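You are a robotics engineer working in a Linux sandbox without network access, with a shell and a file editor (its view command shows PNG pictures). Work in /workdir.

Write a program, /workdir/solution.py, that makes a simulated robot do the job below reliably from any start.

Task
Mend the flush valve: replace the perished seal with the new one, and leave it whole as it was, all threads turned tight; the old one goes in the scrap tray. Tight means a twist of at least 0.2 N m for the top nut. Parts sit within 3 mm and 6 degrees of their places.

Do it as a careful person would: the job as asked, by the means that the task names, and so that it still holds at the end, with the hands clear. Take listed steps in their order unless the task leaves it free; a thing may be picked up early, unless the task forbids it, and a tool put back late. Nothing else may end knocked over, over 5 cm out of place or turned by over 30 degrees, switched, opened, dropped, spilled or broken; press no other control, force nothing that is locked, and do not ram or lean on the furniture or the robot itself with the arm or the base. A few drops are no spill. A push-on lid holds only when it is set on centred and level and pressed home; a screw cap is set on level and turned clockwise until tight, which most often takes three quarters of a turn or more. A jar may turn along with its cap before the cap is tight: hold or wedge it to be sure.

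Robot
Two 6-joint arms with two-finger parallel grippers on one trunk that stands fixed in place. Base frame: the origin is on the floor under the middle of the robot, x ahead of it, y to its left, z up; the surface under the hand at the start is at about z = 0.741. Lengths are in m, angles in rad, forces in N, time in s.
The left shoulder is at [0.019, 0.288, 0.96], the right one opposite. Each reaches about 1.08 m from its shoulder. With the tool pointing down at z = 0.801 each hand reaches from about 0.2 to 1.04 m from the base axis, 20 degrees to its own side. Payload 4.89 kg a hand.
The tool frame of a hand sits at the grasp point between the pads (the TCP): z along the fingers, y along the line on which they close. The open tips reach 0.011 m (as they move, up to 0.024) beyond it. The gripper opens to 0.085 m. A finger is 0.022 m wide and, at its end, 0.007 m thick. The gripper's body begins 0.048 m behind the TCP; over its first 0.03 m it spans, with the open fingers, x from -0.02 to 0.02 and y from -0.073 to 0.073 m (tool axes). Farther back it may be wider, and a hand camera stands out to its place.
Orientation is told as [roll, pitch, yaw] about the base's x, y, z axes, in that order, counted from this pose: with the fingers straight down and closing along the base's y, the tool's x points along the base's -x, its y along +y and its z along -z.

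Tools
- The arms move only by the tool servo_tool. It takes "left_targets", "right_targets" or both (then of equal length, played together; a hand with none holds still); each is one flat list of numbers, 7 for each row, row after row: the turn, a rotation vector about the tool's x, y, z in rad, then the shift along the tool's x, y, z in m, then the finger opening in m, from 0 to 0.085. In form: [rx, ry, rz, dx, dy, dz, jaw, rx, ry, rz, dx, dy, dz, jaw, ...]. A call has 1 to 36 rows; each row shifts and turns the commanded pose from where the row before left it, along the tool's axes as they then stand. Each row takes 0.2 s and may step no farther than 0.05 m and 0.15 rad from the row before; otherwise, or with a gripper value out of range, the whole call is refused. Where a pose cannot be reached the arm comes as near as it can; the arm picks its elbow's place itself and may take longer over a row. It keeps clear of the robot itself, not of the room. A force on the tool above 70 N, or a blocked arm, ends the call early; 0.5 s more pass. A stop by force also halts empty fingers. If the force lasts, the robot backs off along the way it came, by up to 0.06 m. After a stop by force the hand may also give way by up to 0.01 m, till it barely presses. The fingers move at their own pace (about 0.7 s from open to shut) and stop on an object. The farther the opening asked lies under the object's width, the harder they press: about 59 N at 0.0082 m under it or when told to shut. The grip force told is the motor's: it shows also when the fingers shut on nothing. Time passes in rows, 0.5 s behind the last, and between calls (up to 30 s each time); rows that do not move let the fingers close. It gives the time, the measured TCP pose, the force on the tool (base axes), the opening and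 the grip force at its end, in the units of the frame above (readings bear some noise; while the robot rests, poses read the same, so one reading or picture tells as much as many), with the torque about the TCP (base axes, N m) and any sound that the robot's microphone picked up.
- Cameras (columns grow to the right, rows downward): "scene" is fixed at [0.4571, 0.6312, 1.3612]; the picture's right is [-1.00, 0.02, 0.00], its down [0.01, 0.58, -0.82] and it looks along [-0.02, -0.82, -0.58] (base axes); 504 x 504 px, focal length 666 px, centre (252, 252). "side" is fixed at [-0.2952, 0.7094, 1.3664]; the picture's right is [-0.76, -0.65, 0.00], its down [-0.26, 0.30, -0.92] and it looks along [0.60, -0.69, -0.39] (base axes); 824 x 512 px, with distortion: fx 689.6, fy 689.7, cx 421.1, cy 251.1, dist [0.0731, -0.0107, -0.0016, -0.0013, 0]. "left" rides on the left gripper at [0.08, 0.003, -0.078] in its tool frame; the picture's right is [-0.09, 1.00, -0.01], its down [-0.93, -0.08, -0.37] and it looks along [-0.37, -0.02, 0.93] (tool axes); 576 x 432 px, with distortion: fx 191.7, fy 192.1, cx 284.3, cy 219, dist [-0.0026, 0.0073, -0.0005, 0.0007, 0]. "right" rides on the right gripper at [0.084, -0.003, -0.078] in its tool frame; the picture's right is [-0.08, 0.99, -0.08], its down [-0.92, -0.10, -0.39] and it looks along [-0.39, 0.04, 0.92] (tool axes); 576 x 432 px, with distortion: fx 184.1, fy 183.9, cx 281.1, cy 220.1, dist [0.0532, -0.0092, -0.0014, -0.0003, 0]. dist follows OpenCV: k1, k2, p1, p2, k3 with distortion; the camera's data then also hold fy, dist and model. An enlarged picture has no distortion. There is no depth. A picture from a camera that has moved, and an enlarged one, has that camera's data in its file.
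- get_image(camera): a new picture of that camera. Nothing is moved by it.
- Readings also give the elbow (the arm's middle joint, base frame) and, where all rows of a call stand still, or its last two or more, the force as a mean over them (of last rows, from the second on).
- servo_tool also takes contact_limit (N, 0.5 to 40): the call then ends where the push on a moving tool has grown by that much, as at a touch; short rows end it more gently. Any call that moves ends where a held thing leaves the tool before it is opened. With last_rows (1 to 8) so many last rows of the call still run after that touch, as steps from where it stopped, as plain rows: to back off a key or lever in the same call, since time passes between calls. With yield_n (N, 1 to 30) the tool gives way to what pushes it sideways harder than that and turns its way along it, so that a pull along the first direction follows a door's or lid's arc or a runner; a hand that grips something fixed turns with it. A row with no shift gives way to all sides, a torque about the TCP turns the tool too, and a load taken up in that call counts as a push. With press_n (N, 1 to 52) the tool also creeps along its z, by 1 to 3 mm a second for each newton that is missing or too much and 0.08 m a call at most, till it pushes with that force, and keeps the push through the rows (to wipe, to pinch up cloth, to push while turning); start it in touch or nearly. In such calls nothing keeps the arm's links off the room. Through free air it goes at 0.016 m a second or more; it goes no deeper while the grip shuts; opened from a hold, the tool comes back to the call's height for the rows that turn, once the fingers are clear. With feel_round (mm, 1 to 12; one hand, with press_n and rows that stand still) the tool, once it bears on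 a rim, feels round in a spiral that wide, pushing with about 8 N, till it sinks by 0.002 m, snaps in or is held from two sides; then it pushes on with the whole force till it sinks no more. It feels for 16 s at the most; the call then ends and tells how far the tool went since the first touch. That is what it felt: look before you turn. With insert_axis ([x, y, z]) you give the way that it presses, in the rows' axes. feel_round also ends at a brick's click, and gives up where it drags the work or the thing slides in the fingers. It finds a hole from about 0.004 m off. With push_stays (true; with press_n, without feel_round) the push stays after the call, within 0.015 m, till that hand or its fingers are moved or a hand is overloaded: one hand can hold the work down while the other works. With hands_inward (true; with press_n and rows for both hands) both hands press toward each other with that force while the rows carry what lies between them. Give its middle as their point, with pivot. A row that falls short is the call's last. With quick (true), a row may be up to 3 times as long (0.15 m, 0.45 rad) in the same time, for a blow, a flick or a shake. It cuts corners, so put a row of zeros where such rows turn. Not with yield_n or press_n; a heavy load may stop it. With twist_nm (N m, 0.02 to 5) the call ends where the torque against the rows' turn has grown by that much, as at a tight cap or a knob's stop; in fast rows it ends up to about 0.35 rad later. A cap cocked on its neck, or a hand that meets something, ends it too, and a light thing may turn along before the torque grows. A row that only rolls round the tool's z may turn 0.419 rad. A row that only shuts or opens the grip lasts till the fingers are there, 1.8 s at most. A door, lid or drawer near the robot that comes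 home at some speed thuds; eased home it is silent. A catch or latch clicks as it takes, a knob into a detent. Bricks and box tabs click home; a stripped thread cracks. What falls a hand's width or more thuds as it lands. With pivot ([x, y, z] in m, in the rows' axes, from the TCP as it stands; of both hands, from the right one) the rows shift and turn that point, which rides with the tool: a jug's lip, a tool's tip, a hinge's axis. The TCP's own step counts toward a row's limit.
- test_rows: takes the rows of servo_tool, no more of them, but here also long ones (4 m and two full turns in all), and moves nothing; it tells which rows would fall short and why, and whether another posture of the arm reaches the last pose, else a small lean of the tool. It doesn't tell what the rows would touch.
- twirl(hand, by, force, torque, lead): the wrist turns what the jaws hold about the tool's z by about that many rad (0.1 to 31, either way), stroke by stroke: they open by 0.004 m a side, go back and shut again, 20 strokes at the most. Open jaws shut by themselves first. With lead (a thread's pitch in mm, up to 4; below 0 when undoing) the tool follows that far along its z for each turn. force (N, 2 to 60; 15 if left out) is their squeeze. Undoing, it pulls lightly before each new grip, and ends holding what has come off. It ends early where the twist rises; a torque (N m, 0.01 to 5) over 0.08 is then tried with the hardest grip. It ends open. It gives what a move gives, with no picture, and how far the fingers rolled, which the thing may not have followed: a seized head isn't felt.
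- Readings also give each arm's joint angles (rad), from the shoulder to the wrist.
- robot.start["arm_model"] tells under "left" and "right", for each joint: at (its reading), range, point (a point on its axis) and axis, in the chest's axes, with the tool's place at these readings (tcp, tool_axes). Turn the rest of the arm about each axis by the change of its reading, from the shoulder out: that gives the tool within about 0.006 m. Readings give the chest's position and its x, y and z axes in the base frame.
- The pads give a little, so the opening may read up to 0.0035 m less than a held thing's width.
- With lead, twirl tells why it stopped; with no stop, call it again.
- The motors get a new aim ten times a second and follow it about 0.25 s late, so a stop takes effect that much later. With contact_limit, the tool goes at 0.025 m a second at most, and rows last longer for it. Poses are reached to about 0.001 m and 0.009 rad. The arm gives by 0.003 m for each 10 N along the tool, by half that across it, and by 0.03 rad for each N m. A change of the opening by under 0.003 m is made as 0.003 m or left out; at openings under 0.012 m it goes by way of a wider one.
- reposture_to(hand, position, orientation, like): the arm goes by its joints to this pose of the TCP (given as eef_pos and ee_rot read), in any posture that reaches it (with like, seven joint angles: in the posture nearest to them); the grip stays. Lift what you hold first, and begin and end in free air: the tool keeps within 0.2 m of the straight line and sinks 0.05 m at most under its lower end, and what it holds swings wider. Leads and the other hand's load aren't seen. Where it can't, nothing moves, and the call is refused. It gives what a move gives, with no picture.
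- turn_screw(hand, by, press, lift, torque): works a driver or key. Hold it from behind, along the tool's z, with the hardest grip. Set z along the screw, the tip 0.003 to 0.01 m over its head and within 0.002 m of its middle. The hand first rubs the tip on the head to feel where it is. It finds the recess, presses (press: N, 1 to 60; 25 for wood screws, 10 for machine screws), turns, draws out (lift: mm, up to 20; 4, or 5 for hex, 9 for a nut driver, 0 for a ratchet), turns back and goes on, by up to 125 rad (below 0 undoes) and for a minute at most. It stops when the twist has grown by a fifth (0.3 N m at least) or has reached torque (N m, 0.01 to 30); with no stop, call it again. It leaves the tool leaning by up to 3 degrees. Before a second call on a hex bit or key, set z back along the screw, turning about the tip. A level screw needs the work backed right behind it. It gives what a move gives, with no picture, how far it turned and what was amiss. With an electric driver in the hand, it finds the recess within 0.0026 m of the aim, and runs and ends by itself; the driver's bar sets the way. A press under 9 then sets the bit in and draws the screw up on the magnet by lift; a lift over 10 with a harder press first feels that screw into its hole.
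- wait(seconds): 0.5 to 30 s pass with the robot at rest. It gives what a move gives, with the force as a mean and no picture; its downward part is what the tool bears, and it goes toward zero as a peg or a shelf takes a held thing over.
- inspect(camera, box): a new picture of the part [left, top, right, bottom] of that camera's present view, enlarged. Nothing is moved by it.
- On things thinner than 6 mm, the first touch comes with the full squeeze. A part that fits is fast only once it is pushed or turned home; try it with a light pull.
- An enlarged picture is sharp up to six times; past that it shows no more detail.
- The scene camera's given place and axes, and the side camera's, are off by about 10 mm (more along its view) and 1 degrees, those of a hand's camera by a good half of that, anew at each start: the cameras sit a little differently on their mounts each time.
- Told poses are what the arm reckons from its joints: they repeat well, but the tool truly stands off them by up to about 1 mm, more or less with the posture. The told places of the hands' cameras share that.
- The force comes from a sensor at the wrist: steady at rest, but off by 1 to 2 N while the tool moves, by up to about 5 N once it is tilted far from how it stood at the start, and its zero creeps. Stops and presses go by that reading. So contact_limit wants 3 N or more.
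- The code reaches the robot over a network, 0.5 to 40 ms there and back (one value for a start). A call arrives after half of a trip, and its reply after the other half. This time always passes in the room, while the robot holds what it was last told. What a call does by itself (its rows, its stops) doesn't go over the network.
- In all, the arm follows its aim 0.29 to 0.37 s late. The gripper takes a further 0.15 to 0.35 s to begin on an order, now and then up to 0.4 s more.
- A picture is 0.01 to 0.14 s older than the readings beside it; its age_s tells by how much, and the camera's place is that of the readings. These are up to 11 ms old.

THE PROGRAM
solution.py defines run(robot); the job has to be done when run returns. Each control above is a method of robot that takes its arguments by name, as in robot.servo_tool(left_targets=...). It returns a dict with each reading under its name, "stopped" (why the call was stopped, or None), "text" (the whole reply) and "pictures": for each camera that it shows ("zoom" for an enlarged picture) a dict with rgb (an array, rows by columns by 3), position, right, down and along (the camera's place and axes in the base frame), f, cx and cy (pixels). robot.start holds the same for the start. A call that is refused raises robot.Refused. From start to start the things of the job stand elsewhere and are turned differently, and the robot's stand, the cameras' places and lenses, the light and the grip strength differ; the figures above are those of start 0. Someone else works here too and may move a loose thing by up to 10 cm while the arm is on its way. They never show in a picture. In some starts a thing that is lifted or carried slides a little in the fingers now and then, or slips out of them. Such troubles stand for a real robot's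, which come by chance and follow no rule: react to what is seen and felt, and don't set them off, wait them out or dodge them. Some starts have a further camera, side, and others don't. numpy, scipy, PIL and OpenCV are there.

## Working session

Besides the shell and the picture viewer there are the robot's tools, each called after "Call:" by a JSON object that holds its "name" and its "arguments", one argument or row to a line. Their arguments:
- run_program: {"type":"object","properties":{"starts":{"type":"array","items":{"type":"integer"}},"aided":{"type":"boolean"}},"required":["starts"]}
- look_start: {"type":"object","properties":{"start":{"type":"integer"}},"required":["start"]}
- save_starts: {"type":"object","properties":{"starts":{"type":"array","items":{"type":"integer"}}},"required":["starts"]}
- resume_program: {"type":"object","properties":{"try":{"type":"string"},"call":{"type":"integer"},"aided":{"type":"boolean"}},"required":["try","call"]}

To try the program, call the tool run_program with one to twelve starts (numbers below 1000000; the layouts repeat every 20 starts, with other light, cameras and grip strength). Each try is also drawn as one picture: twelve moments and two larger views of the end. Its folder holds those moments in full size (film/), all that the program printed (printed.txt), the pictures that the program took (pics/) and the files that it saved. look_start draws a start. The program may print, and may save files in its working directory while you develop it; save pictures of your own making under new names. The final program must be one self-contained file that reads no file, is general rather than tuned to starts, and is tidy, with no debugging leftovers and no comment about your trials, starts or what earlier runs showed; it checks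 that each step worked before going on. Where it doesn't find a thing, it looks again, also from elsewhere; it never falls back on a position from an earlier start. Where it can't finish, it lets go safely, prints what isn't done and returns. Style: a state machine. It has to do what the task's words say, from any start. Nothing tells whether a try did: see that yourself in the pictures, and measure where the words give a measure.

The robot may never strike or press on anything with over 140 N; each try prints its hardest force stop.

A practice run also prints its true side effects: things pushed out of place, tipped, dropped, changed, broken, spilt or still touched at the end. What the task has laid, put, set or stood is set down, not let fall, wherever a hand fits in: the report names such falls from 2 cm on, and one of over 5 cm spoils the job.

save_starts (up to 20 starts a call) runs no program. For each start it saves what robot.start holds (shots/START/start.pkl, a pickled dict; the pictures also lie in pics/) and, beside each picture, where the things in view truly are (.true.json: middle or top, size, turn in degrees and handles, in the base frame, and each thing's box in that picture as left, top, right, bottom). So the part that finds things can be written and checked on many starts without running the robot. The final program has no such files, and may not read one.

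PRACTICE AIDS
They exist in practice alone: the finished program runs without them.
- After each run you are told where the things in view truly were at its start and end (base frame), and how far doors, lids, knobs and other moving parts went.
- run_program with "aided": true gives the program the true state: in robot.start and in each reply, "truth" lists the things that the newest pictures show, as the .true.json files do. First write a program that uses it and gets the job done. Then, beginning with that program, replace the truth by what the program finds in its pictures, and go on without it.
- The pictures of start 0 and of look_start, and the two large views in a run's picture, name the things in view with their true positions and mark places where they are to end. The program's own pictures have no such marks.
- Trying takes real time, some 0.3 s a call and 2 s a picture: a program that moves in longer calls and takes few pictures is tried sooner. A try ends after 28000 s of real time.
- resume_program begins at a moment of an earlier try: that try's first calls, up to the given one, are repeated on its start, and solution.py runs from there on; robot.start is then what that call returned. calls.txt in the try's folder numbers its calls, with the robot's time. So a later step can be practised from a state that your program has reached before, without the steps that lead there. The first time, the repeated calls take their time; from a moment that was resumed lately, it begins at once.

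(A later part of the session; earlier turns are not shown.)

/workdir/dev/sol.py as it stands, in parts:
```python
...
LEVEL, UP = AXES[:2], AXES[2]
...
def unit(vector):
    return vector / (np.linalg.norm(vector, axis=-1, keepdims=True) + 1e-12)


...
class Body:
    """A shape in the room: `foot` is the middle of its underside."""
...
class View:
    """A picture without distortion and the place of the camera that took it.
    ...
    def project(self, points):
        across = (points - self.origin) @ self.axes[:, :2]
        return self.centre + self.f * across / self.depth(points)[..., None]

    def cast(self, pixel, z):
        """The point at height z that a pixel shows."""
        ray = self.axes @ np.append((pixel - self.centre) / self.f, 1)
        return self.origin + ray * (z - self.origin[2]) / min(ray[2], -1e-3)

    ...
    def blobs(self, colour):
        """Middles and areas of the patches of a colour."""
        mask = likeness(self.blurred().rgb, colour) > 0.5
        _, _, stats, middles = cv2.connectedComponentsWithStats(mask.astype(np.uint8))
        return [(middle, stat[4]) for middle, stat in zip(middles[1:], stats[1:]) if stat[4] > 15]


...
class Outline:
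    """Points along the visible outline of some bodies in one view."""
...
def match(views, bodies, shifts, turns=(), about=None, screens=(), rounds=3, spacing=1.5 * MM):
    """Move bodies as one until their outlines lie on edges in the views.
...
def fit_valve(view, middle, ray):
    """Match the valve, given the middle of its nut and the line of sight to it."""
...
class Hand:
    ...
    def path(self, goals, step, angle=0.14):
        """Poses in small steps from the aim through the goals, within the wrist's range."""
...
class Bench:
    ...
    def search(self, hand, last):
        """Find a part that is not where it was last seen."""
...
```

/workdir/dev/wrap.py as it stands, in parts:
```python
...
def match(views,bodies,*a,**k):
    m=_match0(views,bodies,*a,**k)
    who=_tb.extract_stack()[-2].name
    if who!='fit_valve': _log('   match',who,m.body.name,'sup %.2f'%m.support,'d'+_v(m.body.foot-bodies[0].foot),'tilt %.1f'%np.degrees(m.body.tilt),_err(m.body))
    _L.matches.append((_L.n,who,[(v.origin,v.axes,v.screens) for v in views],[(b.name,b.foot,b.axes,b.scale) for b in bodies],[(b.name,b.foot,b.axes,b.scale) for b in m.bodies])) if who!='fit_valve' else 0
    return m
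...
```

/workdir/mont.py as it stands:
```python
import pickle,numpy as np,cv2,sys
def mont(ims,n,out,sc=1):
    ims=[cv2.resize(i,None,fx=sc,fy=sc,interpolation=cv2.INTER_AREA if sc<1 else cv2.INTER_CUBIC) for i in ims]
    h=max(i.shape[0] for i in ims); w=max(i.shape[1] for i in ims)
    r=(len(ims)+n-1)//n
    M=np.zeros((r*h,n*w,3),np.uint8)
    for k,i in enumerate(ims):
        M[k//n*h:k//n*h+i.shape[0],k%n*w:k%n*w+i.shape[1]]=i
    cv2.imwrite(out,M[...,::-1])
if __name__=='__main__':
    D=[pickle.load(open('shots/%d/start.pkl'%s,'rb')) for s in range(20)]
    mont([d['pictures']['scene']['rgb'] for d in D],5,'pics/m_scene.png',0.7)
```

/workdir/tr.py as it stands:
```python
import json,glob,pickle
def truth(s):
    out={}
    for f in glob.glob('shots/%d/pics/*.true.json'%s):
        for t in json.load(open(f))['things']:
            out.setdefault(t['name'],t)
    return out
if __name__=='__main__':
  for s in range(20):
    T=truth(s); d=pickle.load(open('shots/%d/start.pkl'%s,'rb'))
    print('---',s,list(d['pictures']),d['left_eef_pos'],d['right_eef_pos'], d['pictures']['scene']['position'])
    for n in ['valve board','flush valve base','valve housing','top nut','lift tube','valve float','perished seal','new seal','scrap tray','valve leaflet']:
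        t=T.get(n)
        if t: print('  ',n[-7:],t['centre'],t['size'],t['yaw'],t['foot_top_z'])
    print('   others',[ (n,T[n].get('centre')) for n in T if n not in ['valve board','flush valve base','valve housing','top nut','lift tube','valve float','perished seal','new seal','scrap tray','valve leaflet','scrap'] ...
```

```bash
cd /workdir && sed -i "s/if who!='fit_valve'/if who not in('fit_valve','<genexpr>')/g" dev/wrap.py && cat > lg.py <<'EOF'
import sys,glob,re
# lg.py RUNGLOB a b [regex]   (capped at 60 lines of 150 chars)
run=sorted(glob.glob('/workdir/runs/%s'%sys.argv[1]))[-1]; a,b=int(sys.argv[2]),int(sys.argv[3]); n=0; out=[]
for l in open(run+'/log.txt').read().split('\n'):
    m=re.match(r'(\d+) ',l)
    if m: n=int(m.group(1))
    if a<=n<=b and 'genexpr' not in l and (len(sys.argv)<5 or re.search(sys.argv[4],l)): out.append((('' if m else '(%d)'%n)+re.sub(r'(?<=[ \[-])0\.','.',re.sub(' +',' ',l)))[:150])
print('\n'.join(out[:60])); print('...%d more'%(len(out)-60)) if len(out)>60 else 0
EOF
cat > dev/vt.py <<'EOF'
import sys,json,glob,time,pickle; sys.path.insert(0,'/workdir'); sys.path.insert(0,'/workdir/dev')
from sol import *
import sol
from mont import mont
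np.set_printoptions(precision=2,suppress=True,linewidth=180)
def load(run,n):
    f=glob.glob('/workdir/runs/%s/pics/%03d_*.png'%(run if '_' in run else run+'*',int(n)))[0]; d=json.load(open(f[:-3]+'json')); d['rgb']=cv2.imread(f)[...,::-1]; return View(d)
def draw(v,bodies=(),screens=(),k=1):
    im=cv2.resize(np.clip(255*(v.rgb/255)**0.75,0,255).astype(np.uint8),None,fx=k,fy=k,interpolation=cv2.INTER_CUBIC)
    for p in (Outline(v,bodies,screens).pixels if bodies else []): cv2.circle(im,tuple(np.round(((p+0.5)*k-0.5)*16).astype(int).tolist()),20,(0,255,255),-1,cv2.LINE_AA,4)
    return np.ascontiguousarray(im[::-1,::-1])
I=np.eye(3)
def matches(run):
    """yields (n, who, views, before, after) with corrected views"""
    pics=sorted(int(f.split('/')[-1][:3]) for f in glob.glob('/workdir/runs/%s/pics/*.png'%run))
    for n,who,vs,a,b in pickle.load(open('/workdir/runs/%s/matches.pkl'%run,'rb')):
        def views(n=n,vs=vs):
            out=[]
            for m,(o,ax,sc) in zip([p for p in pics if p<=n][-len(vs):],vs):
                v=load(run,m); v.origin,v.axes,v.screens=o,ax,sc; out.append(v)
            return out
        yield n,who,views,[Body(*x) for x in a],[Body(*x) for x in b]
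EOF
cat > dev/ov.py <<'EOF'
# ov.py RUN cols scale n...   overlay of the last match at those call numbers -> pics/a.png
from vt import *
run=sys.argv[1]; M={m[0]:m for m in matches(run) if m[3][0].name!='rod' }; ims=[]
for n in map(int,sys.argv[4:]):
    for im in ([draw(v,M[n][4]) for v in M[n][2]()] if n in M else [draw(load(run,n))]):
        cv2.putText(im,str(n),(5,25),0,0.9,(255,255,0),2); ims.append(im)
mont(ims,int(sys.argv[2]),'/workdir/pics/a.png',float(sys.argv[3]))
EOF
cat > dev/t5.py <<'EOF'
from vt import *
ims=[]
for run,c,ns in [('013_start1',[.824,-.005,.753],(3,11,20))]:
  for n in ns:
    v=load(run,n); nut=np.array(c)+0.125*UP; p=min((p for p,a in v.blobs('red') if a>200),key=lambda p:np.linalg.norm(p-v.project(nut))); ray=v.cast(p,nut[2])-v.origin
    f=max((fit_valve(v,v.origin+ray*s,unit(ray)) for s in (.96,1.04,1.12)),key=lambda f:f.support); print(n,f.support); ims.append(draw(v,f.bodies))
ims.append(draw(load('013_start2',39)))
mont(ims,2,'pics/a.png',1)
EOF
python dev/t5.py; python lg.py 013_start2 30 400 'match|calib|scale|==|tray|pillars|test'
```

```text
3 0.5654450261780105
(36) calib [530.8 14.3 750.0] scale 1.0040 yaw 2.8 [-.7 4.6 -5.0 -7.1 -7.8 1.9] ERR[.8 .3 .2] ttilt 0
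(36) calib [530.1 15.2 750.2] scale 1.0040 yaw 2.8 [-2.9 .8 -1.7 1.7 -5.3 5.2] ERR[.1 1.2 .5] ttilt 0
(36) true scale 1.0
(36) match measure_valve nut sup .87 d[.0 .0 .6] tilt .0 ERR[.8 .3 1.1] ttilt 0
(36) pillars -42.2 -87.0
(36)== survey_board t42 real 59
(40) tray ('[568.5 -191.5 750.0]', 'ERR[.5 -1.5]')
(46) match recognise new seal sup 1.00 d[-5.8 9.8 14.5] tilt .0 ERR[-.9 .1 2.4] ttilt 0
(46)== unscrew_nut t51 real 71
(49) match recognise nut sup 1.00 d[.6 -.5 -.9] tilt .0 ERR[1.5 -.2 .2] ttilt 0
(49) match recognise nut sup .99 d[-.1 .0 .0] tilt .0 ERR[1.4 -.2 .5] ttilt 0
(53) match recognise nut sup 1.00 d[-.2 .1 .2] tilt .0 ERR[1.2 -.0 .7] ttilt 0
(53) match recognise nut sup 1.00 d[.1 -.1 .0] tilt .0 ERR[1.3 -.1 .5] ttilt 0
(99)== park_nut t133 real 345
(104) match review_load nut sup 1.00 d[1.5 -.8 -.5] tilt .4 ERR[1.2 -1.3 .1] ttilt 0
(110) match recognise nut sup 1.00 d[-.1 .2 -.5] tilt .0 ERR[1.3 -1.0 -.4] ttilt 0
(110) match recognise nut sup 1.00 d[-.2 .2 .0] tilt .0 ERR[1.1 -.9 .0] ttilt 0
(110)== park_housing t147 real 377
(113) match recognise housing sup .90 d[1.3 -.4 -.4] tilt .0 ERR[1.1 -1.1 -.2] ttilt 0
(113) match recognise housing sup .88 d[-.2 .1 .0] tilt .0 ERR[1.0 -1.0 .2] ttilt 0
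(117) match recognise housing sup .82 d[.6 -.6 -.9] tilt .0 ERR[1.5 -1.5 -.7] ttilt 0
(117) match recognise housing sup .68 d[-.4 .3 .0] tilt .0 ERR[1.1 -1.2 .2] ttilt 0
(124) match review_load housing sup .87 d[.1 -.4 -.5] tilt 1.1 ERR[.3 -1.0 -.7] ttilt 0
(130) match recognise housing sup .95 d[-.3 .6 -.4] tilt .0 ERR[.4 -.4 -.2] ttilt 0
(130) match recognise housing sup .91 d[-.2 .1 .0] tilt .0 ERR[.3 -.3 .2] ttilt 0
(130)== park_tube t172 real 422
(133) match recognise tube sup .86 d[.5 -.3 .3] tilt .0 ERR[.4 -.1 .6] ttilt 0
(133) match recognise tube sup .86 d[.2 -.1 .0] tilt .0 ERR[.6 -.2 .2] ttilt 0
(133) match centred bare tube sup .24 d[.2 -.3 .0] tilt .0 ERR[.8 -.5 .2] ttilt 0
(137) match recognise tube sup .79 d[-.1 .3 .5] tilt .0 ERR[.8 -.2 .7] ttilt 0
(137) match recognise tube sup .80 d[.4 -.3 .0] tilt .0 ERR[1.2 -.4 .2] ttilt 0
(137) match centred bare tube sup .32 d[-.1 -.0 .0] tilt .0 ERR[1.1 -.5 .2] ttilt 0
(143) match review_load tube sup .81 d[-.8 1.0 .9] tilt 1.7 ERR[.9 -.7 .6] ttilt 1
(143) match centred bare tube sup .24 d[-.1 .2 .0] tilt 1.7 ERR[.8 -.6 .6] ttilt 1
(145)== recover t190 real 463
(148)== park_tube t194 real 472
(151)== recover t198 real 489
(154)== park_tube t202 real 499
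(157)== recover t206 real 511
(160)== park_tube t209 real 523
(163)== recover t213 real 535
(166)== park_tube t216 real 545
(169)== give_up t220 real 558
(169)== recover t220 real 558
(173)== end t227 real 582Traceback (most recent call last):
  File "/workdir/dev/t5.py", line 5, in <module>
    v=load(run,n); nut=np.array(c)+0.125*UP; p=min((p for p,a in v.blobs('red') if a>200),key=lambda p:np.linalg.norm(p-v.project(nut))); ray=v.cast(p,nut[2])-v.origin
  File "/workdir/dev/vt.py", line 7, in load
    f=glob.glob('/workdir/runs/%s/pics/%03d_*.png'%(run if '_' in run else run+'*',int(n)))[0]; d=json.load(open(f[:-3]+'json')); d['rgb']=cv2.imread(f)[...,::-1]; return View(d)
      ~~~~~~~~~~~~~~~~~~~~~~~~~~~~~~~~~~~~~~~~~~~~~~~~~~~~~~~~~~~~~~~~~~~~~~~~~~~~~~~~~~~~~^^^
IndexError: list index out of range
```

View /workdir/pics/a.png

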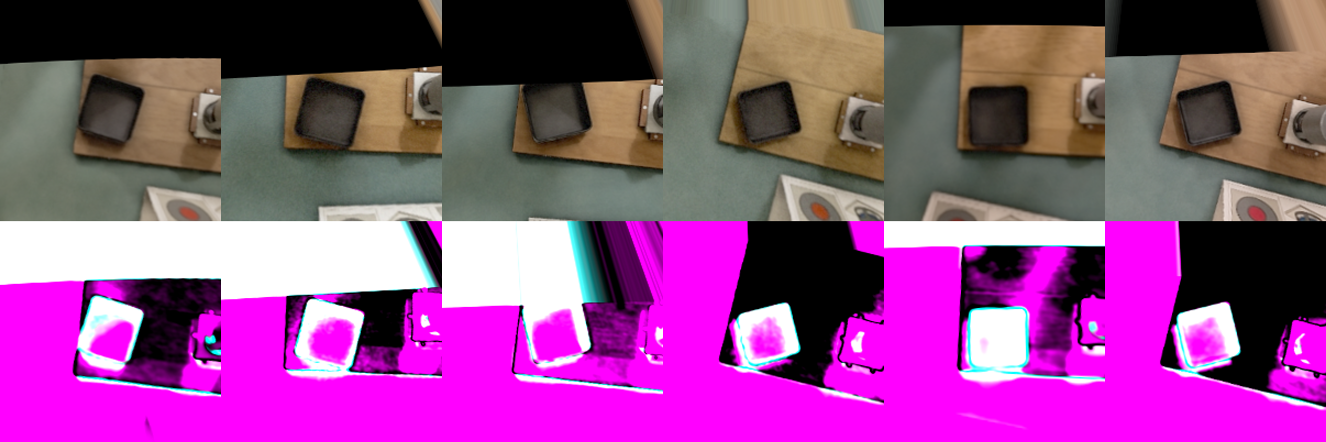

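```bash
cd /workdir && ls runs/013_start1/pics/*.png | sed 's/.*\///' | head -16 | tr '\n' ' '; head -14 runs/013_start1/calls.txt | cut -c1-80; python lg.py 013_start2 140 156 '^\d+ [lr]|SET'
```

```text
000_left.png 000_right.png 000_scene.png 000_side.png 001_zoom.png 002_zoom.png 003_zoom.png 004_zoom.png 007_left.png 008_zoom.png 013_zoom.png 016_zoom.png 020_zoom.png 023_zoom.png 027_zoom.png 030_zoom.png 1 0.1 s inspect
2 1.5 s inspect
3 2.9 s inspect
4 4.2 s inspect
5 8.0 s servo_tool
6 8.0 s get_image
7 8.1 s inspect
8 11.0 s servo_tool
9 11.0 s test_rows
10 13.9 s servo_tool
11 13.9 s inspect
12 14.5 s test_rows
13 16.6 s servo_tool
14 16.6 s inspect
140 l lift_off/lift t185 [526.7 16.9 965.0] F[.4 -1.5 .8] M0.06 g22.1 {ft tube [531 14 931] y-87 t0} {e float [531 13 916] y-87 t0}
142 l set_down/travel t187 [382.1 171.7 865.1] F[.3 -1.5 1.3] M0.08 g22.1 {ft tube [386 169 831] y-88 t1} {e float [386 169 816] y-88 t1}
144 l set_down/settle t188 [382.3 172.6 857.4] F[.1 -1.8 1.7] M0.10 g22.1 {ft tube [387 169 824] y-87 t1} {e float [387 168 809] y-87 t1}
145 l set_down/feel t190 [382.7 172.7 840.1] F[.2 -1.3 1.5] M0.09 g22.1 {ft tube [388 169 806] y-87 t1} {e float [388 168 791] y-87 t1}
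(145)!! SETBACK Setback('the tube did not come down on its spot')
146 r <module>/recover t191 [444.8 -289.1 1019.9] F[.8 -.5 -.4] M0.05 g85.1 
147 l <module>/recover t193 [382.7 172.7 840.1] F[.1 -1.3 1.5] M0.08 g22.1 
148 r let_go/set_jaw t194 [444.8 -289.1 1019.9] F[.9 -.4 -.4] M0.05 g85.1 
149 l lift_off/lift t197 [382.4 172.6 963.6] F[.1 -2.1 .8] M0.14 g22.1 {ft tube [387 169 929] y-87 t1} {e float [387 168 914] y-87 t1}
151 l set_down/travel t198 [382.7 172.3 890.6] F[.2 -1.6 1.3] M0.10 g22.1 {ft tube [388 168 857] y-87 t1} {e float [388 168 842] y-87 t1}
(151)!! SETBACK Setback('the left hand did not get where it was sent')
152 r <module>/recover t200 [444.8 -289.1 1019.9] F[.8 -.9 -.5] M0.06 g85.1 
153 l <module>/recover t201 [382.5 172.3 890.6] F[.1 -1.3 1.4] M0.09 g22.1 
154 r let_go/set_jaw t202 [444.8 -289.1 1019.9] F[.8 -.9 -.5] M0.06 g85.1 
155 l lift_off/lift t204 [382.3 172.3 964.3] F[.3 -2.1 .7] M0.10 g22.1 {ft tube [387 168 930] y-87 t1} {e float [388 168 915] y-87 t1}
```

```bash
cd /workdir && python - <<'EOF'
s=open('dev/vt.py').read()
s=s.replace('''def load(run,n):
    f=glob.glob('/workdir/runs/%s/pics/%03d_*.png'%(run if '_' in run else run+'*',int(n)))[0]; d=''','''import re,functools
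@functools.lru_cache
def picmap(run):
    ns=[int(x) for x in re.findall(r'^(\\d+) pic',open('/workdir/runs/%s/log.txt'%run).read(),re.M)]
    return dict(zip(ns,[f for f in sorted(glob.glob('/workdir/runs/%s/pics/*.png'%run),key=lambda f:int(f.split('/')[-1].split('_')[0])) if '/000_' not in f][-len(ns):]))
def load(run,n):
    f=picmap(run)[int(n)] if '_' in run else glob.glob('/workdir/runs/%s*/pics/%03d_*.png'%(run,int(n)))[0]; d=''')
s=s.replace('''pics=sorted(int(f.split('/')[-1][:3]) for f in glob.glob('/workdir/runs/%s/pics/*.png'%run))''','pics=sorted(picmap(run))')
open('dev/vt.py','w').write(s)
s=open('dev/t5.py').read()
s=s.replace("ims.append(draw(load('013_start2',39)))","ims.append(draw(load('013_start2',42))); ims+=[cv2.resize(cv2.imread(f)[...,::-1],(576,432)) for f in sorted(glob.glob('runs/013_start2/film/*'))[-3:-1]]").replace("mont(ims,2,'pics/a.png',1)","mont(ims,3,'pics/a.png',.85)")
open('dev/t5.py','w').write(s)
EOF
python dev/t5.py; ls runs/013_start2/film | tr '\n' ' '; python - <<'EOF'
from tr import truth
for s in range(20):
    T=truth(s); print(s,T['top nut']['centre'][:2],T['new seal']['centre'][:2],T['valve housing']['yaw']+90,end=' | ')
EOF
```

```text
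3 0.5654450261780105
11 0.7142857142857143
20 0.6778115501519757
00_0s.png 01_20s.png 02_36s.png 03_53s.png 04_70s.png 05_87s.png 06_100s.png 07_119s.png 08_139s.png 09_165s.png 10_197s.png 11_227s.png 0 [0.443, -0.064] [0.483, 0.136] 1.0 | 1 [0.824, -0.005] [0.866, 0.204] 1.0 | 2 [0.53, 0.014] [0.561, 0.224] 3.0 | 3 [0.511, 0.058] [0.567, 0.261] -3.0 | 4 [0.494, -0.009] [0.509, 0.206] 9.0 | 5 [0.466, -0.089] [0.537, 0.101] -7.0 | 6 [0.567, -0.042] [0.656, 0.143] -14.0 | 7 [0.632, 0.003] [0.699, 0.208] -7.0 | 8 [0.425, -0.084] [0.477, 0.111] -2.0 | 9 [0.522, -0.121] [0.6, 0.073] -9.0 | 10 [0.749, -0.007] [0.687, 0.181] 30.0 | 11 [0.481, -0.076] [0.549, 0.123] -6.0 | 12 [0.849, 0.028] [0.914, 0.219] -8.0 | 13 [0.708, -0.006] [0.696, 0.2] 15.0 | 14 [0.558, -0.006] [0.633, 0.173] -11.0 | 15 [0.488, -0.012] [0.543, 0.194] -2.0 | 16 [0.491, -0.012] [0.545, 0.18] -4.0 | 17 [0.476, -0.022] [0.53, 0.182] -2.0 | 18 [0.501, 0.132] [0.527, 0.326] 4.0 | 19 [0.482, -0.06] [0.54, 0.146] -3.0 | 
```

View /workdir/pics/a.png

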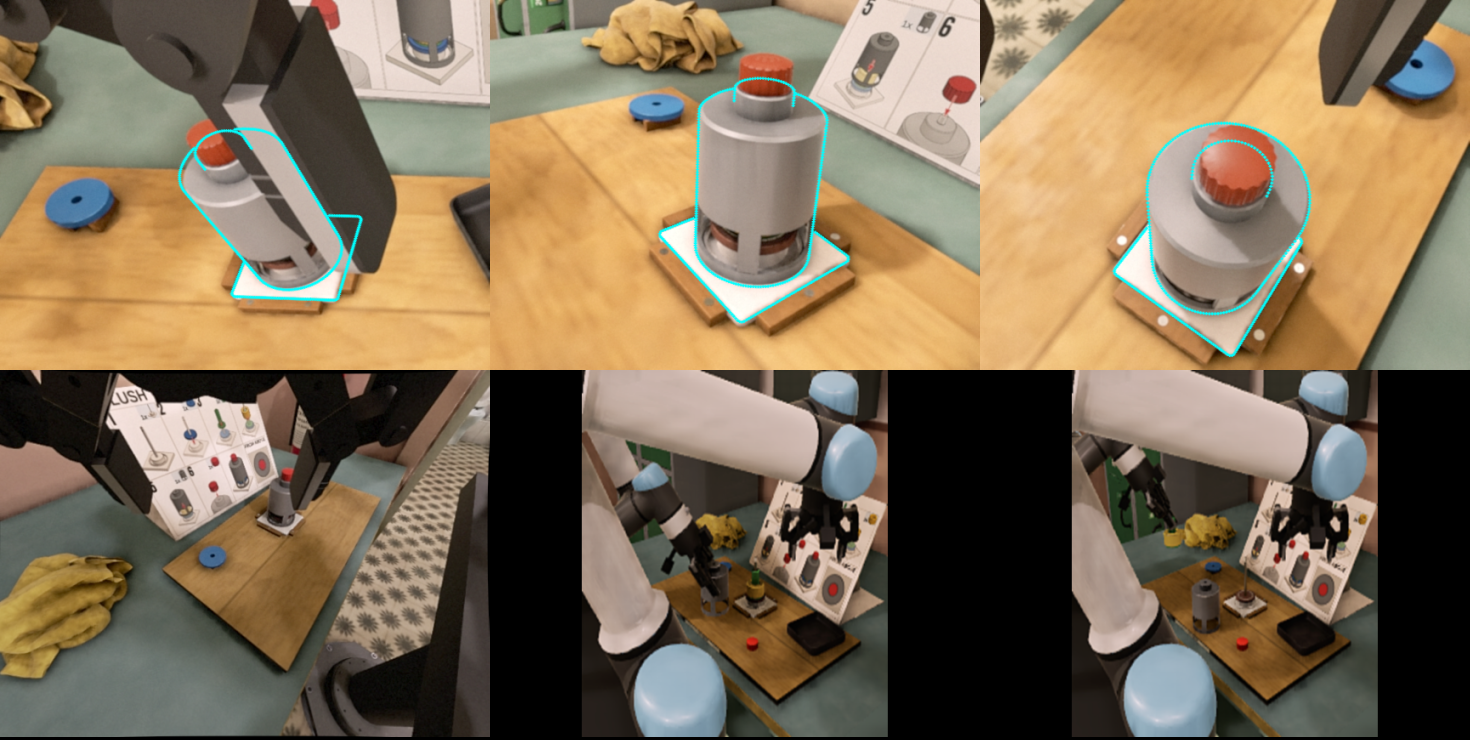

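```bash
cd /workdir && ls && wc -l src/*.py && cat mk.sh && cat src/a_vision.py
```

```text
dev
lg.py
mk.sh
mont.py
pics
runs
shots
show.py
solution.py
src
start0
tr.py
  517 src/a_vision.py
  232 src/b_hand.py
  713 src/c_job.py
 1462 total
#!/bin/sh
# mk.sh [final]
cd /workdir
cat src/a_vision.py src/b_hand.py src/c_job.py > solution.py
cp solution.py dev/sol.py
[ "$1" = final ] || cat dev/wrap.py >> solution.py
python -c "import ast;ast.parse(open('solution.py').read())" && python -m pyflakes dev/sol.py 2>/dev/null; python -c "import solution"; awk 'length>100{print FILENAME": "FNR" too long"}' dev/sol.py
"""Mend a flush valve: strip it, swap its seal, build it up again and tighten the nut.

The left hand handles the nut, the housing, the lift tube (which carries the float) and the
new seal. The right hand pulls the perished seal and otherwise serves as a second eye.
Lengths are in m. Sizes of parts are nominal and are multiplied by a measured scale.
"""
from contextlib import suppress
from copy import copy
from dataclasses import dataclass, replace
from enum import Enum
from functools import partial

import cv2
import numpy as np
from scipy.ndimage import gaussian_filter1d, uniform_filter1d
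from scipy.optimize import least_squares
from scipy.spatial.transform import Rotation

MM = 0.001
AXES = np.eye(3)
LEVEL, UP = AXES[:2], AXES[2]
TABLE_Z = 0.741                 # roughly; serves only to aim the first looks


# ---------------------------------------------------------------- geometry

def turn(vector):
    return cv2.Rodrigues(np.asarray(vector, float))[0]


def turn_between(a, b):
    """The rotation vector that takes the unit vector a to the unit vector b."""
    cross = np.cross(a, b)
    return unit(cross) * np.arctan2(np.linalg.norm(cross), a @ b)


def unit(vector):
    return vector / (np.linalg.norm(vector, axis=-1, keepdims=True) + 1e-12)


def bearing(angle):
    return np.array([np.cos(angle), np.sin(angle), 0.0])


def angle_of(vector):
    return np.arctan2(vector[1], vector[0])


def wrap(angle, period=2 * np.pi):
    return (angle + period / 2) % period - period / 2


def at_height(point, z):
    return np.array([point[0], point[1], z])


def apart(a, b):
    """Distance as seen from above."""
    return np.linalg.norm((a - b)[..., :2], axis=-1)


# ---------------------------------------------------------------- shapes

@dataclass(frozen=True, eq=False)
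class Piece:
    """A convex part of a shape; its outline is not seen below the height `hidden`."""
    colour: str
    points: np.ndarray
    hidden: float = -1.0


def lathe(colour, *rings, hidden=-1000):
    """A round piece from (height, radius) rings in mm."""
    angles = np.linspace(0, 2 * np.pi, 48, endpoint=False)
    points = [[r * np.cos(a), r * np.sin(a), z] for z, r in rings for a in angles]
    return Piece(colour, np.array(points) * MM, hidden * MM)


def slab(colour, half, corner, low, high):
    """A square piece with round corners, in mm."""
    angles = np.linspace(0, 2 * np.pi, 24, endpoint=False) + np.pi / 24
    rim = np.c_[np.cos(angles), np.sin(angles)]
    rim = np.sign(rim) * (half - corner) + rim * corner
    return Piece(colour, np.array([[x, y, z] for z in (low, high) for x, y in rim]) * MM)


PILLAR_HALF_ANGLE = np.radians(9.5)
SEAL_RINGS = (0, 27.3), (0.5, 27.8), (5.5, 27.8), (6, 27.3)
FLANGE = lathe("green", (0, 21.3), (0.7, 22), (4, 22))
STEM = lathe("green", (34, 10.8), (66, 10.8), (68, 8.8), hidden=36)
FLOAT = lathe("plain", (4, 23.2), (5.8, 25), (32.2, 25), (34, 23.2))
SHAPES = {
    "plate": [slab("plain", 44.5, 2.6, 6.3, 8)],
    "rod": [lathe("plain", (28, 4), (126.5, 4), (128, 2.5), hidden=32)],
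    "old seal": [lathe("plain", *SEAL_RINGS)],
    "new seal": [lathe("blue", *SEAL_RINGS)],
    "tube": [FLANGE, FLOAT, STEM],
    "bare tube": [FLANGE, STEM],
    "float": [FLOAT],
    "housing": [lathe("plain", (0, 37), (94.7, 37), (97.5, 33.7)),
                lathe("plain", (98, 17), (109.5, 17), (110, 16.5), hidden=100)],
    "nut": [lathe("red", (0, 14.1), (0.7, 14.8), (15.3, 14.8), (17.2, 12.8), (18.2, 9))],
}


@dataclass(frozen=True, eq=False)
class Body:
    """A shape in the room: `foot` is the middle of its underside."""
    name: str
    foot: np.ndarray
    axes: np.ndarray
    scale: float

    @property
    def axis(self):
        return self.axes[:, 2]

    @property
    def tilt(self):
        return np.arccos(np.clip(self.axis[2], -1, 1))

    def place(self, points):
        return self.foot + self.scale * points @ self.axes.T

    def clouds(self):
        return [self.place(piece.points) for piece in SHAPES[self.name]]

    def at(self, height):
        return self.foot + self.scale * height * self.axis

    def moved(self, shift, rotation=(0, 0, 0), about=None):
        about = self.foot if about is None else about
        matrix = turn(rotation)
        return replace(self, foot=about + matrix @ (self.foot - about) + shift,
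                       axes=matrix @ self.axes)


# ---------------------------------------------------------------- seeing

def chroma(rgb):
    logs = np.log(rgb + 6.0)
    return np.stack([logs[..., 0] - logs[..., 1], logs[..., 2] - logs[..., 1]], -1)


def likeness(rgb, colour):
    """How well pixels match a part's colour, from 0 to 1."""
    red, blue = np.moveaxis(chroma(rgb), -1, 0)
    excess = {"red": red - 0.72,
              "green": np.minimum(-red, -blue) - 0.25,
              "blue": np.minimum(blue - red - 0.35, blue)}[colour]
    return np.clip(0.5 + excess / 0.3, 0, 1)


class View:
    """A picture without distortion and the place of the camera that took it.

    Its screens are point clouds of convex things that hide whatever else they cover.
    """

    def __init__(self, picture):
        self.rgb = np.asarray(picture["rgb"], np.float32)
        self.f = float(picture["f"])
        self.centre = np.array([picture["cx"], picture["cy"]]) - 0.5
        self.origin = np.array(picture["position"], float)
        axes = np.array([picture["right"], picture["down"], picture["along"]], float).T
        self.axes = Rotation.from_matrix(axes).as_matrix()
        if picture.get("dist") is not None:
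            lens = np.array([[self.f, 0, self.centre[0]], [0, self.f, self.centre[1]], [0, 0, 1]])
            self.rgb = cv2.undistort(self.rgb, lens, np.asarray(picture["dist"], float))
        self.size = np.array(self.rgb.shape[1::-1])
        self.screens = []

    def corrected(self, mount_error):
        """The view with its camera shifted and turned by six numbers in its own axes."""
        view = copy(self)
        view.origin = self.origin + self.axes @ mount_error[:3]
        view.axes = self.axes @ turn(mount_error[3:])
        return view

    def blurred(self):
        view = copy(self)
        view.rgb = cv2.GaussianBlur(self.rgb, (0, 0), 1)
        return view

    def depth(self, points):
        return np.maximum((points - self.origin) @ self.axes[:, 2], 0.005)

    def project(self, points):
        across = (points - self.origin) @ self.axes[:, :2]
        return self.centre + self.f * across / self.depth(points)[..., None]

    def cast(self, pixel, z):
        """The point at height z that a pixel shows."""
        ray = self.axes @ np.append((pixel - self.centre) / self.f, 1)
        return self.origin + ray * (z - self.origin[2]) / min(ray[2], -1e-3)

    def holds(self, pixels, margin=3):
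        return np.all((pixels >= margin) & (pixels < self.size - 1 - margin), axis=-1)

    def sample(self, pixels):
        grid = np.asarray(pixels, np.float32).reshape(-1, pixels.shape[-2], 2)
        rgb = cv2.remap(self.rgb, grid, None, cv2.INTER_LINEAR, borderMode=cv2.BORDER_REPLICATE)
        return rgb.reshape(pixels.shape[:-1] + (3,))

    def blobs(self, colour):
        """Middles and areas of the patches of a colour."""
        mask = likeness(self.blurred().rgb, colour) > 0.5
        _, _, stats, middles = cv2.connectedComponentsWithStats(mask.astype(np.uint8))
        return [(middle, stat[4]) for middle, stat in zip(middles[1:], stats[1:]) if stat[4] > 15]


def hull_of(pixels):
    return cv2.convexHull(pixels.astype(np.float32), returnPoints=False).ravel()


def outward(corners):
    sides = np.roll(corners, -1, 0) - corners
    return unit(np.c_[sides[:, 1], -sides[:, 0]])


def covered(pixels, corners, margin):
    normals = outward(corners)
    return (pixels @ normals.T - np.sum(corners * normals, 1)).max(1) < margin


class Outline:
    """Points along the visible outline of some bodies in one view."""

    def __init__(self, view, bodies, screens=(), spacing=1.5 * MM):
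        screens = [*screens, *view.screens]
        pieces = [(body, piece, body.place(piece.points))
                  for body in bodies for piece in SHAPES[body.name]]
        clouds = [cloud for _, _, cloud in pieces] + screens
        rims = [cloud[hull_of(view.project(cloud))] for cloud in clouds]
        corners = [view.project(rim) for rim in rims]
        distances = [np.linalg.norm(cloud.mean(0) - view.origin) for _, _, cloud in pieces]
        distances += [0.0] * len(screens)
        points, normals = [], []
        for k, (body, piece, cloud) in enumerate(pieces):
            lengths = np.linalg.norm(np.roll(corners[k], -1, 0) - corners[k], axis=1) + 1e-9
            ends = np.cumsum(lengths)
            count = ends[-1] * view.depth(cloud.mean(0)) / (view.f * spacing)
            marks = np.linspace(0, ends[-1], int(np.clip(count, 12, 300)), endpoint=False)
            side = np.searchsorted(ends, marks, side="right")
            share = (1 - (ends[side] - marks) / lengths[side])[:, None]
            found = rims[k][side] * (1 - share) + np.roll(rims[k], -1, 0)[side] * share
            pixels = view.project(found)
            seen = view.holds(pixels) & ((found - body.at(piece.hidden)) @ body.axis > 0)
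            for other, distance in zip(corners, distances):
                if distance < distances[k]:
                    seen &= ~covered(pixels, other, 2)
            points.append(found[seen])
            normals.append(outward(corners[k])[side][seen])
        self.view = view
        self.colours = np.repeat([piece.colour for _, piece, _ in pieces], list(map(len, points)))
        self.points, self.normals = np.vstack(points), np.vstack(normals)
        self.pixels = view.project(self.points)
        self.gain = view.f / view.depth(self.points)

    def drift(self, points):
        """How far moved points lie outside the outline, across the line of sight."""
        return np.sum((self.view.project(points) - self.pixels) * self.normals, -1) / self.gain

    def edges(self, offsets):
        """The strength (0 to 1) of an edge at each offset outside each point."""
        across = (self.normals * self.gain[:, None])[:, None]
        along = across[..., ::-1] * [1, -1]
        lines = self.pixels[:, None] + across * offsets[:, None]
        rgb = np.mean([self.view.sample(lines + along * slide)
                       for slide in np.linspace(-0.7, 0.7, 5) * MM], axis=0)
        pixel = 1 / (np.median(self.gain) * (offsets[1] - offsets[0]))
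        blur = max(0.8, 0.8 * pixel)
        span = int(np.ceil(3 * blur))
        slope = gaussian_filter1d(rgb, blur, axis=1, order=1, mode="nearest") * 2.5 * blur
        slope /= uniform_filter1d(rgb, 2 * span + 1, axis=1, mode="nearest") + 15
        light = slope.mean(-1, keepdims=True)
        contrast = np.linalg.norm(0.4 * light + 1.5 * (slope - light), axis=-1)
        strength = contrast / (contrast + 0.12)
        index = np.arange(len(offsets))
        for colour in set(self.colours) - {"plain"}:
            rows = self.colours == colour
            match = likeness(rgb[rows], colour)
            step = match[:, np.maximum(index - span, 0)] \
                - 0.7 * match[:, np.minimum(index + span, index[-1])]
            strength[rows] *= np.clip(0.15 + 1.3 * step, 0.15, 1)
        return strength


@dataclass
class Match:
    bodies: list
    support: float

    @property
    def body(self):
        return self.bodies[0]


def match(views, bodies, shifts, turns=(), about=None, screens=(), rounds=3, spacing=1.5 * MM):
    """Move bodies as one until their outlines lie on edges in the views.

    `shifts` and `turns` are the vectors along and about which they are free, each as long as
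    the search goes. The match's support is the share of the outline that lies on an edge.
    """
    about = bodies[0].foot if about is None else about
    free = np.array([np.r_[s, 0, 0, 0] for s in shifts] + [np.r_[0, 0, 0, t] for t in turns])
    total = np.zeros(len(free))
    support = 0.0
    for stage in range(rounds):
        outlines = [Outline(view, bodies, screens, spacing) for view in views]
        outlines = [outline for outline in outlines if len(outline.points) >= 8]
        if not outlines:
            return Match(bodies, 0.0)
        slopes = np.vstack([
            np.array([100 * o.drift(o.points + 0.01 * (f[:3] + np.cross(f[3:], o.points - about)))
                      for f in free]).T for o in outlines])
        pixel = max(1 / np.median(outline.gain) for outline in outlines)
        reach = max(2 * MM, 4 * pixel)
        if stage == 0:
            reach += np.percentile(np.linalg.norm(slopes, axis=1), 90)
        offsets = np.linspace(-reach, reach, 81 if stage == 0 else 41)
        strength = np.vstack([outline.edges(offsets) for outline in outlines])
        step = best_step(strength, offsets, slopes) if stage == 0 else np.zeros(len(free))
        step, support = snap(strength, offsets, slopes, step, total, max(0.4 * MM, 0.8 * pixel))
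        total += step
        motion = step @ free
        bodies = [body.moved(motion[:3], motion[3:], about) for body in bodies]
        about = about + motion[:3]
    return Match(bodies, support)


def best_step(strength, offsets, slopes):
    """Search the whole range for the step that gathers the strongest edges."""
    random = np.random.default_rng(0)
    rows = np.arange(len(strength))
    steps = random.uniform(-1, 1, (100 * 2 ** slopes.shape[1], slopes.shape[1]))
    steps[::4] *= 0.25
    for blur, spread in ((2.0, 0.12), (1.5, 0.06), (1.0, 0.03), (0.7, 0.0)):
        smooth = gaussian_filter1d(strength, blur, axis=1, mode="nearest")
        columns = np.rint((steps @ slopes.T - offsets[0]) / (offsets[1] - offsets[0])).astype(int)
        scores = smooth[rows, np.clip(columns, 0, len(offsets) - 1)].mean(1)
        best = steps[np.argsort(-scores)[:12]]
        steps = np.repeat(best, 50, 0)
        steps = np.vstack([best, steps + random.normal(0, spread, steps.shape)])
    return best[0]


def snap(strength, offsets, slopes, step, total, tolerance):
    """Refine a step by least squares on the nearest edges."""
    before, here, after = strength[:, :-2], strength[:, 1:-1], strength[:, 2:]
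    peaks = np.where((here >= before) & (here > after), here, 0)
    pitch = offsets[1] - offsets[0]
    places = offsets[1:-1] + pitch * np.clip(
        (after - before) / np.maximum(2 * (2 * here - before - after), 1e-6), -0.5, 0.5)
    rows = np.arange(len(strength))
    for width in np.array([2, 1.5, 1, 1]) * max(tolerance, pitch):
        weights = peaks * np.exp(-0.5 * ((places - (slopes @ step)[:, None]) / width) ** 2)
        nearest = weights.argmax(1)
        weight, place = weights[rows, nearest] / (3 * tolerance) ** 2, places[rows, nearest]
        step = np.linalg.solve((slopes.T * weight) @ slopes + np.eye(len(step)),
                               (slopes.T * weight) @ place - total)
    on_edge = (np.abs(place - slopes @ step) < 1.3 * tolerance) & (peaks[rows, nearest] > 0.33)
    return step, on_edge.mean()


def foreign(rgb):
    """How far off-tint and how dark (0 to 1) pixels are, beside the wood that is among them."""
    tint, light = chroma(rgb), np.log(rgb.mean(-1) + 6)
    woody = (tint[..., 0] > 0.12) & (tint[..., 0] < 0.75) & (tint[..., 0] - tint[..., 1] > 0.5)
    if not woody.any():
        return np.ones_like(light), np.ones_like(light)
    off_tint = np.linalg.norm((tint - np.median(tint[woody], 0)) * [1.5, 1], axis=-1)
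    darker = np.median(light[woody]) - light
    return np.clip((off_tint - 0.16) / 0.14, 0, 1), np.clip(darker - 0.6, 0, 1)


def ring(radius, count=12):
    return radius * np.array([bearing(a) for a in np.arange(count) * 2 * np.pi / count])


def grid(centre, half, step):
    line = np.arange(-half, half + step / 2, step)
    return centre + np.array([[x, y, 0.0] for x in line for y in line])


def best_spots(points, scores, distance, count):
    """The highest-scoring points that lie some distance apart."""
    scores, chosen = scores.copy(), []
    while len(chosen) < count and scores.max() > 0.1:
        chosen.append(points[scores.argmax()])
        scores[apart(points, chosen[-1]) < distance] = 0
    return chosen


def likely_spots(view, colour, points, radius, count):
    """Those of the points at which a patch of a colour and of about this radius shows."""
    points = points[view.holds(view.project(points))]
    if not len(points):
        return []
    pixels, gain = view.project(points), view.f / view.depth(points)
    pattern = np.vstack([ring(0.3 * radius, 4), ring(0.7 * radius, 8), ring(2 * radius, 12)])
    rgb = view.blurred().sample(pixels[:, None] + gain[:, None, None] * pattern[:, :2])
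    if colour == "plain":
        like = np.maximum(*foreign(rgb))
    else:
        like = likeness(rgb, colour)
    scores = like[:, :12].mean(1) - 0.8 * like[:, 12:].mean(1)
    return best_spots(points, scores, 20 * MM, count)


def valve_spots(view):
    """Where the valve may stand: under red patches that have wood round them, best first."""
    ranked = []
    for pixel, area in view.blobs("red"):
        nut = view.cast(pixel, TABLE_Z + 0.135)
        foot = nut - 0.123 * UP
        size = np.sqrt(area) * view.depth(nut) / view.f
        if 0.012 < size < 0.055 and apart(nut, view.origin) < 0.6:
            red, blue = chroma(view.blurred().sample(view.project(foot + ring(0.08, 24)))).T
            ranked.append((-np.percentile(np.minimum(red, -blue), 35), foot))
    return [foot for _, foot in sorted(ranked, key=lambda item: item[0])]


def see_valve(view, guess):
    """The plate of the whole valve near a guess, taking it to be of nominal size, or None."""
    nut = guess + 0.125 * UP
    sight = view.project(nut)
    least = (0.012 * view.f / view.depth(nut)) ** 2
    patches = [pixel for pixel, area in view.blobs("red") if area > least]
    for pixel in sorted(patches, key=lambda pixel: np.linalg.norm(pixel - sight))[:3]:
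        ray = view.cast(pixel, nut[2]) - view.origin
        found = max((fit_valve(view, view.origin + ray * stretch, unit(ray))
                     for stretch in (0.96, 1.04, 1.12)), key=lambda found: found.support)
        if found.support > 0.7:
            yaw = angle_of(found.body.axes[:, 0])
            return found.body.moved(0, (wrap(yaw, np.pi / 2) - yaw) * found.body.axis)
    return None


def fit_valve(view, middle, ray):
    """Match the valve, given the middle of its nut and the line of sight to it."""
    nut = Body("nut", middle - 0.009 * UP, AXES, 1.0)
    housing = Body("housing", nut.at(-0.111), AXES, 1.0)
    side = unit(np.cross(ray, UP))
    shifts = [0.025 * ray, 0.005 * side, 0.005 * np.cross(side, ray)]
    nut, housing = match([view], [nut, housing], shifts).bodies
    screens = replace(nut, scale=1.05).clouds()
    trials = [[Body("plate", housing.at(-0.008), turn(yaw * UP), 1.0), housing]
              for yaw in np.radians(np.arange(-45, 45, 10))]
    found = max((match([view], bodies, [0.01 * ray], [0.1 * UP], screens=screens, rounds=1)
                 for bodies in trials), key=lambda found: found.support)
    return match([view], found.bodies, shifts, 0.03 * AXES, housing.at(0.09), screens, rounds=4)


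def see_tray(view, near):
    """The middle of the underside of the dark square tray near a point, or None."""
    points = grid(near + 0.022 * UP, 0.2, 2 * MM)
    side = round(np.sqrt(len(points)))
    pixels = view.project(points).reshape(side, side, 2)
    dark = np.where(view.holds(pixels, 8), foreign(view.blurred().sample(pixels))[1], 0.4)
    x, y = np.mgrid[-52:53, -52:53] * 2 * MM
    best, place = 0.33, None
    for yaw in np.radians(np.arange(0, 90, 6)):
        extent = np.maximum(np.abs(x * np.cos(yaw) + y * np.sin(yaw)),
                            np.abs(y * np.cos(yaw) - x * np.sin(yaw)))
        for half in (0.048, 0.052, 0.056, 0.06, 0.064):
            rim, outside = (np.abs(extent - half + shift) < 0.004 for shift in (0.004, -0.005))
            scores = cv2.filter2D(dark, -1, rim / rim.sum() - outside / outside.sum())
            if scores.max() > best:
                best, place = scores.max(), at_height(points[scores.argmax()], near[2])
    return place


def see_pillars(views, housing):
    """The housing, turned the least way so that its x axis points at one of its four pillars."""
    yaws = np.radians(np.arange(-45, 45, 0.5))
    scores = np.zeros(len(yaws))
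    for view in views:
        facing = angle_of((view.origin - housing.foot) @ housing.axes)
        angles = facing + np.radians(np.arange(-60, 60.1, 0.5))
        wall = np.array([[0.037 * bearing(a) + z * UP for a in angles]
                         for z in np.linspace(0.002, 0.038, 37)])
        light = np.log(view.sample(view.project(housing.place(wall))) + 10)
        upward, across = (np.linalg.norm(gaussian_filter1d(light, 1.5, axis, order=1), axis=-1)
                          for axis in (0, 1))
        broken = upward.max(0) / (upward.max(0) + 0.03)
        edged = np.mean(across[6:25] / (across[6:25] + 0.03), 0)
        off_edge = np.abs(wrap(angles - yaws[:, None], np.pi / 2)) - PILLAR_HALF_ANGLE
        scores += np.exp(-0.5 * (off_edge / 0.02) ** 2) @ (edged - np.median(edged))
        scores -= 0.3 * (off_edge < 0) @ (broken - broken.mean())
    return housing.moved(0, yaws[scores.argmax()] * housing.axis)


def calibrate(sightings):
    """For each hand, the valve's plate and the camera's mount error that explain its sightings.

    A sighting is a view and the plate of nominal size that fits it.
    """
    marks = np.vstack([ring(0.06, 4) + 0.008 * UP, ring(0.037, 4) + 0.103 * UP])

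    def unpack(x):
        return [(Body("plate", own[:3], turn(x[0] * UP), x[1]), own[3:])
                for own in x[2:].reshape(-1, 9)]

    def misfit(x):
        errors = []
        for (plate, mount_error), sights in zip(unpack(x), sightings):
            errors += [mount_error[:3] / 0.005, mount_error[3:] / 0.01]
            for view, seen in sights:
                pixels = view.corrected(mount_error).project(plate.place(marks))
                errors.append((pixels - view.project(seen.place(marks))).ravel() / (0.002 * view.f))
        return np.concatenate(errors)

    first = sightings[0][0][1]
    start = np.r_[angle_of(first.axes[:, 0]), 1.0,
                  np.tile(np.r_[first.foot, np.zeros(6)], len(sightings))]
    return unpack(least_squares(misfit, start, loss="soft_l1", x_scale="jac").x)
```

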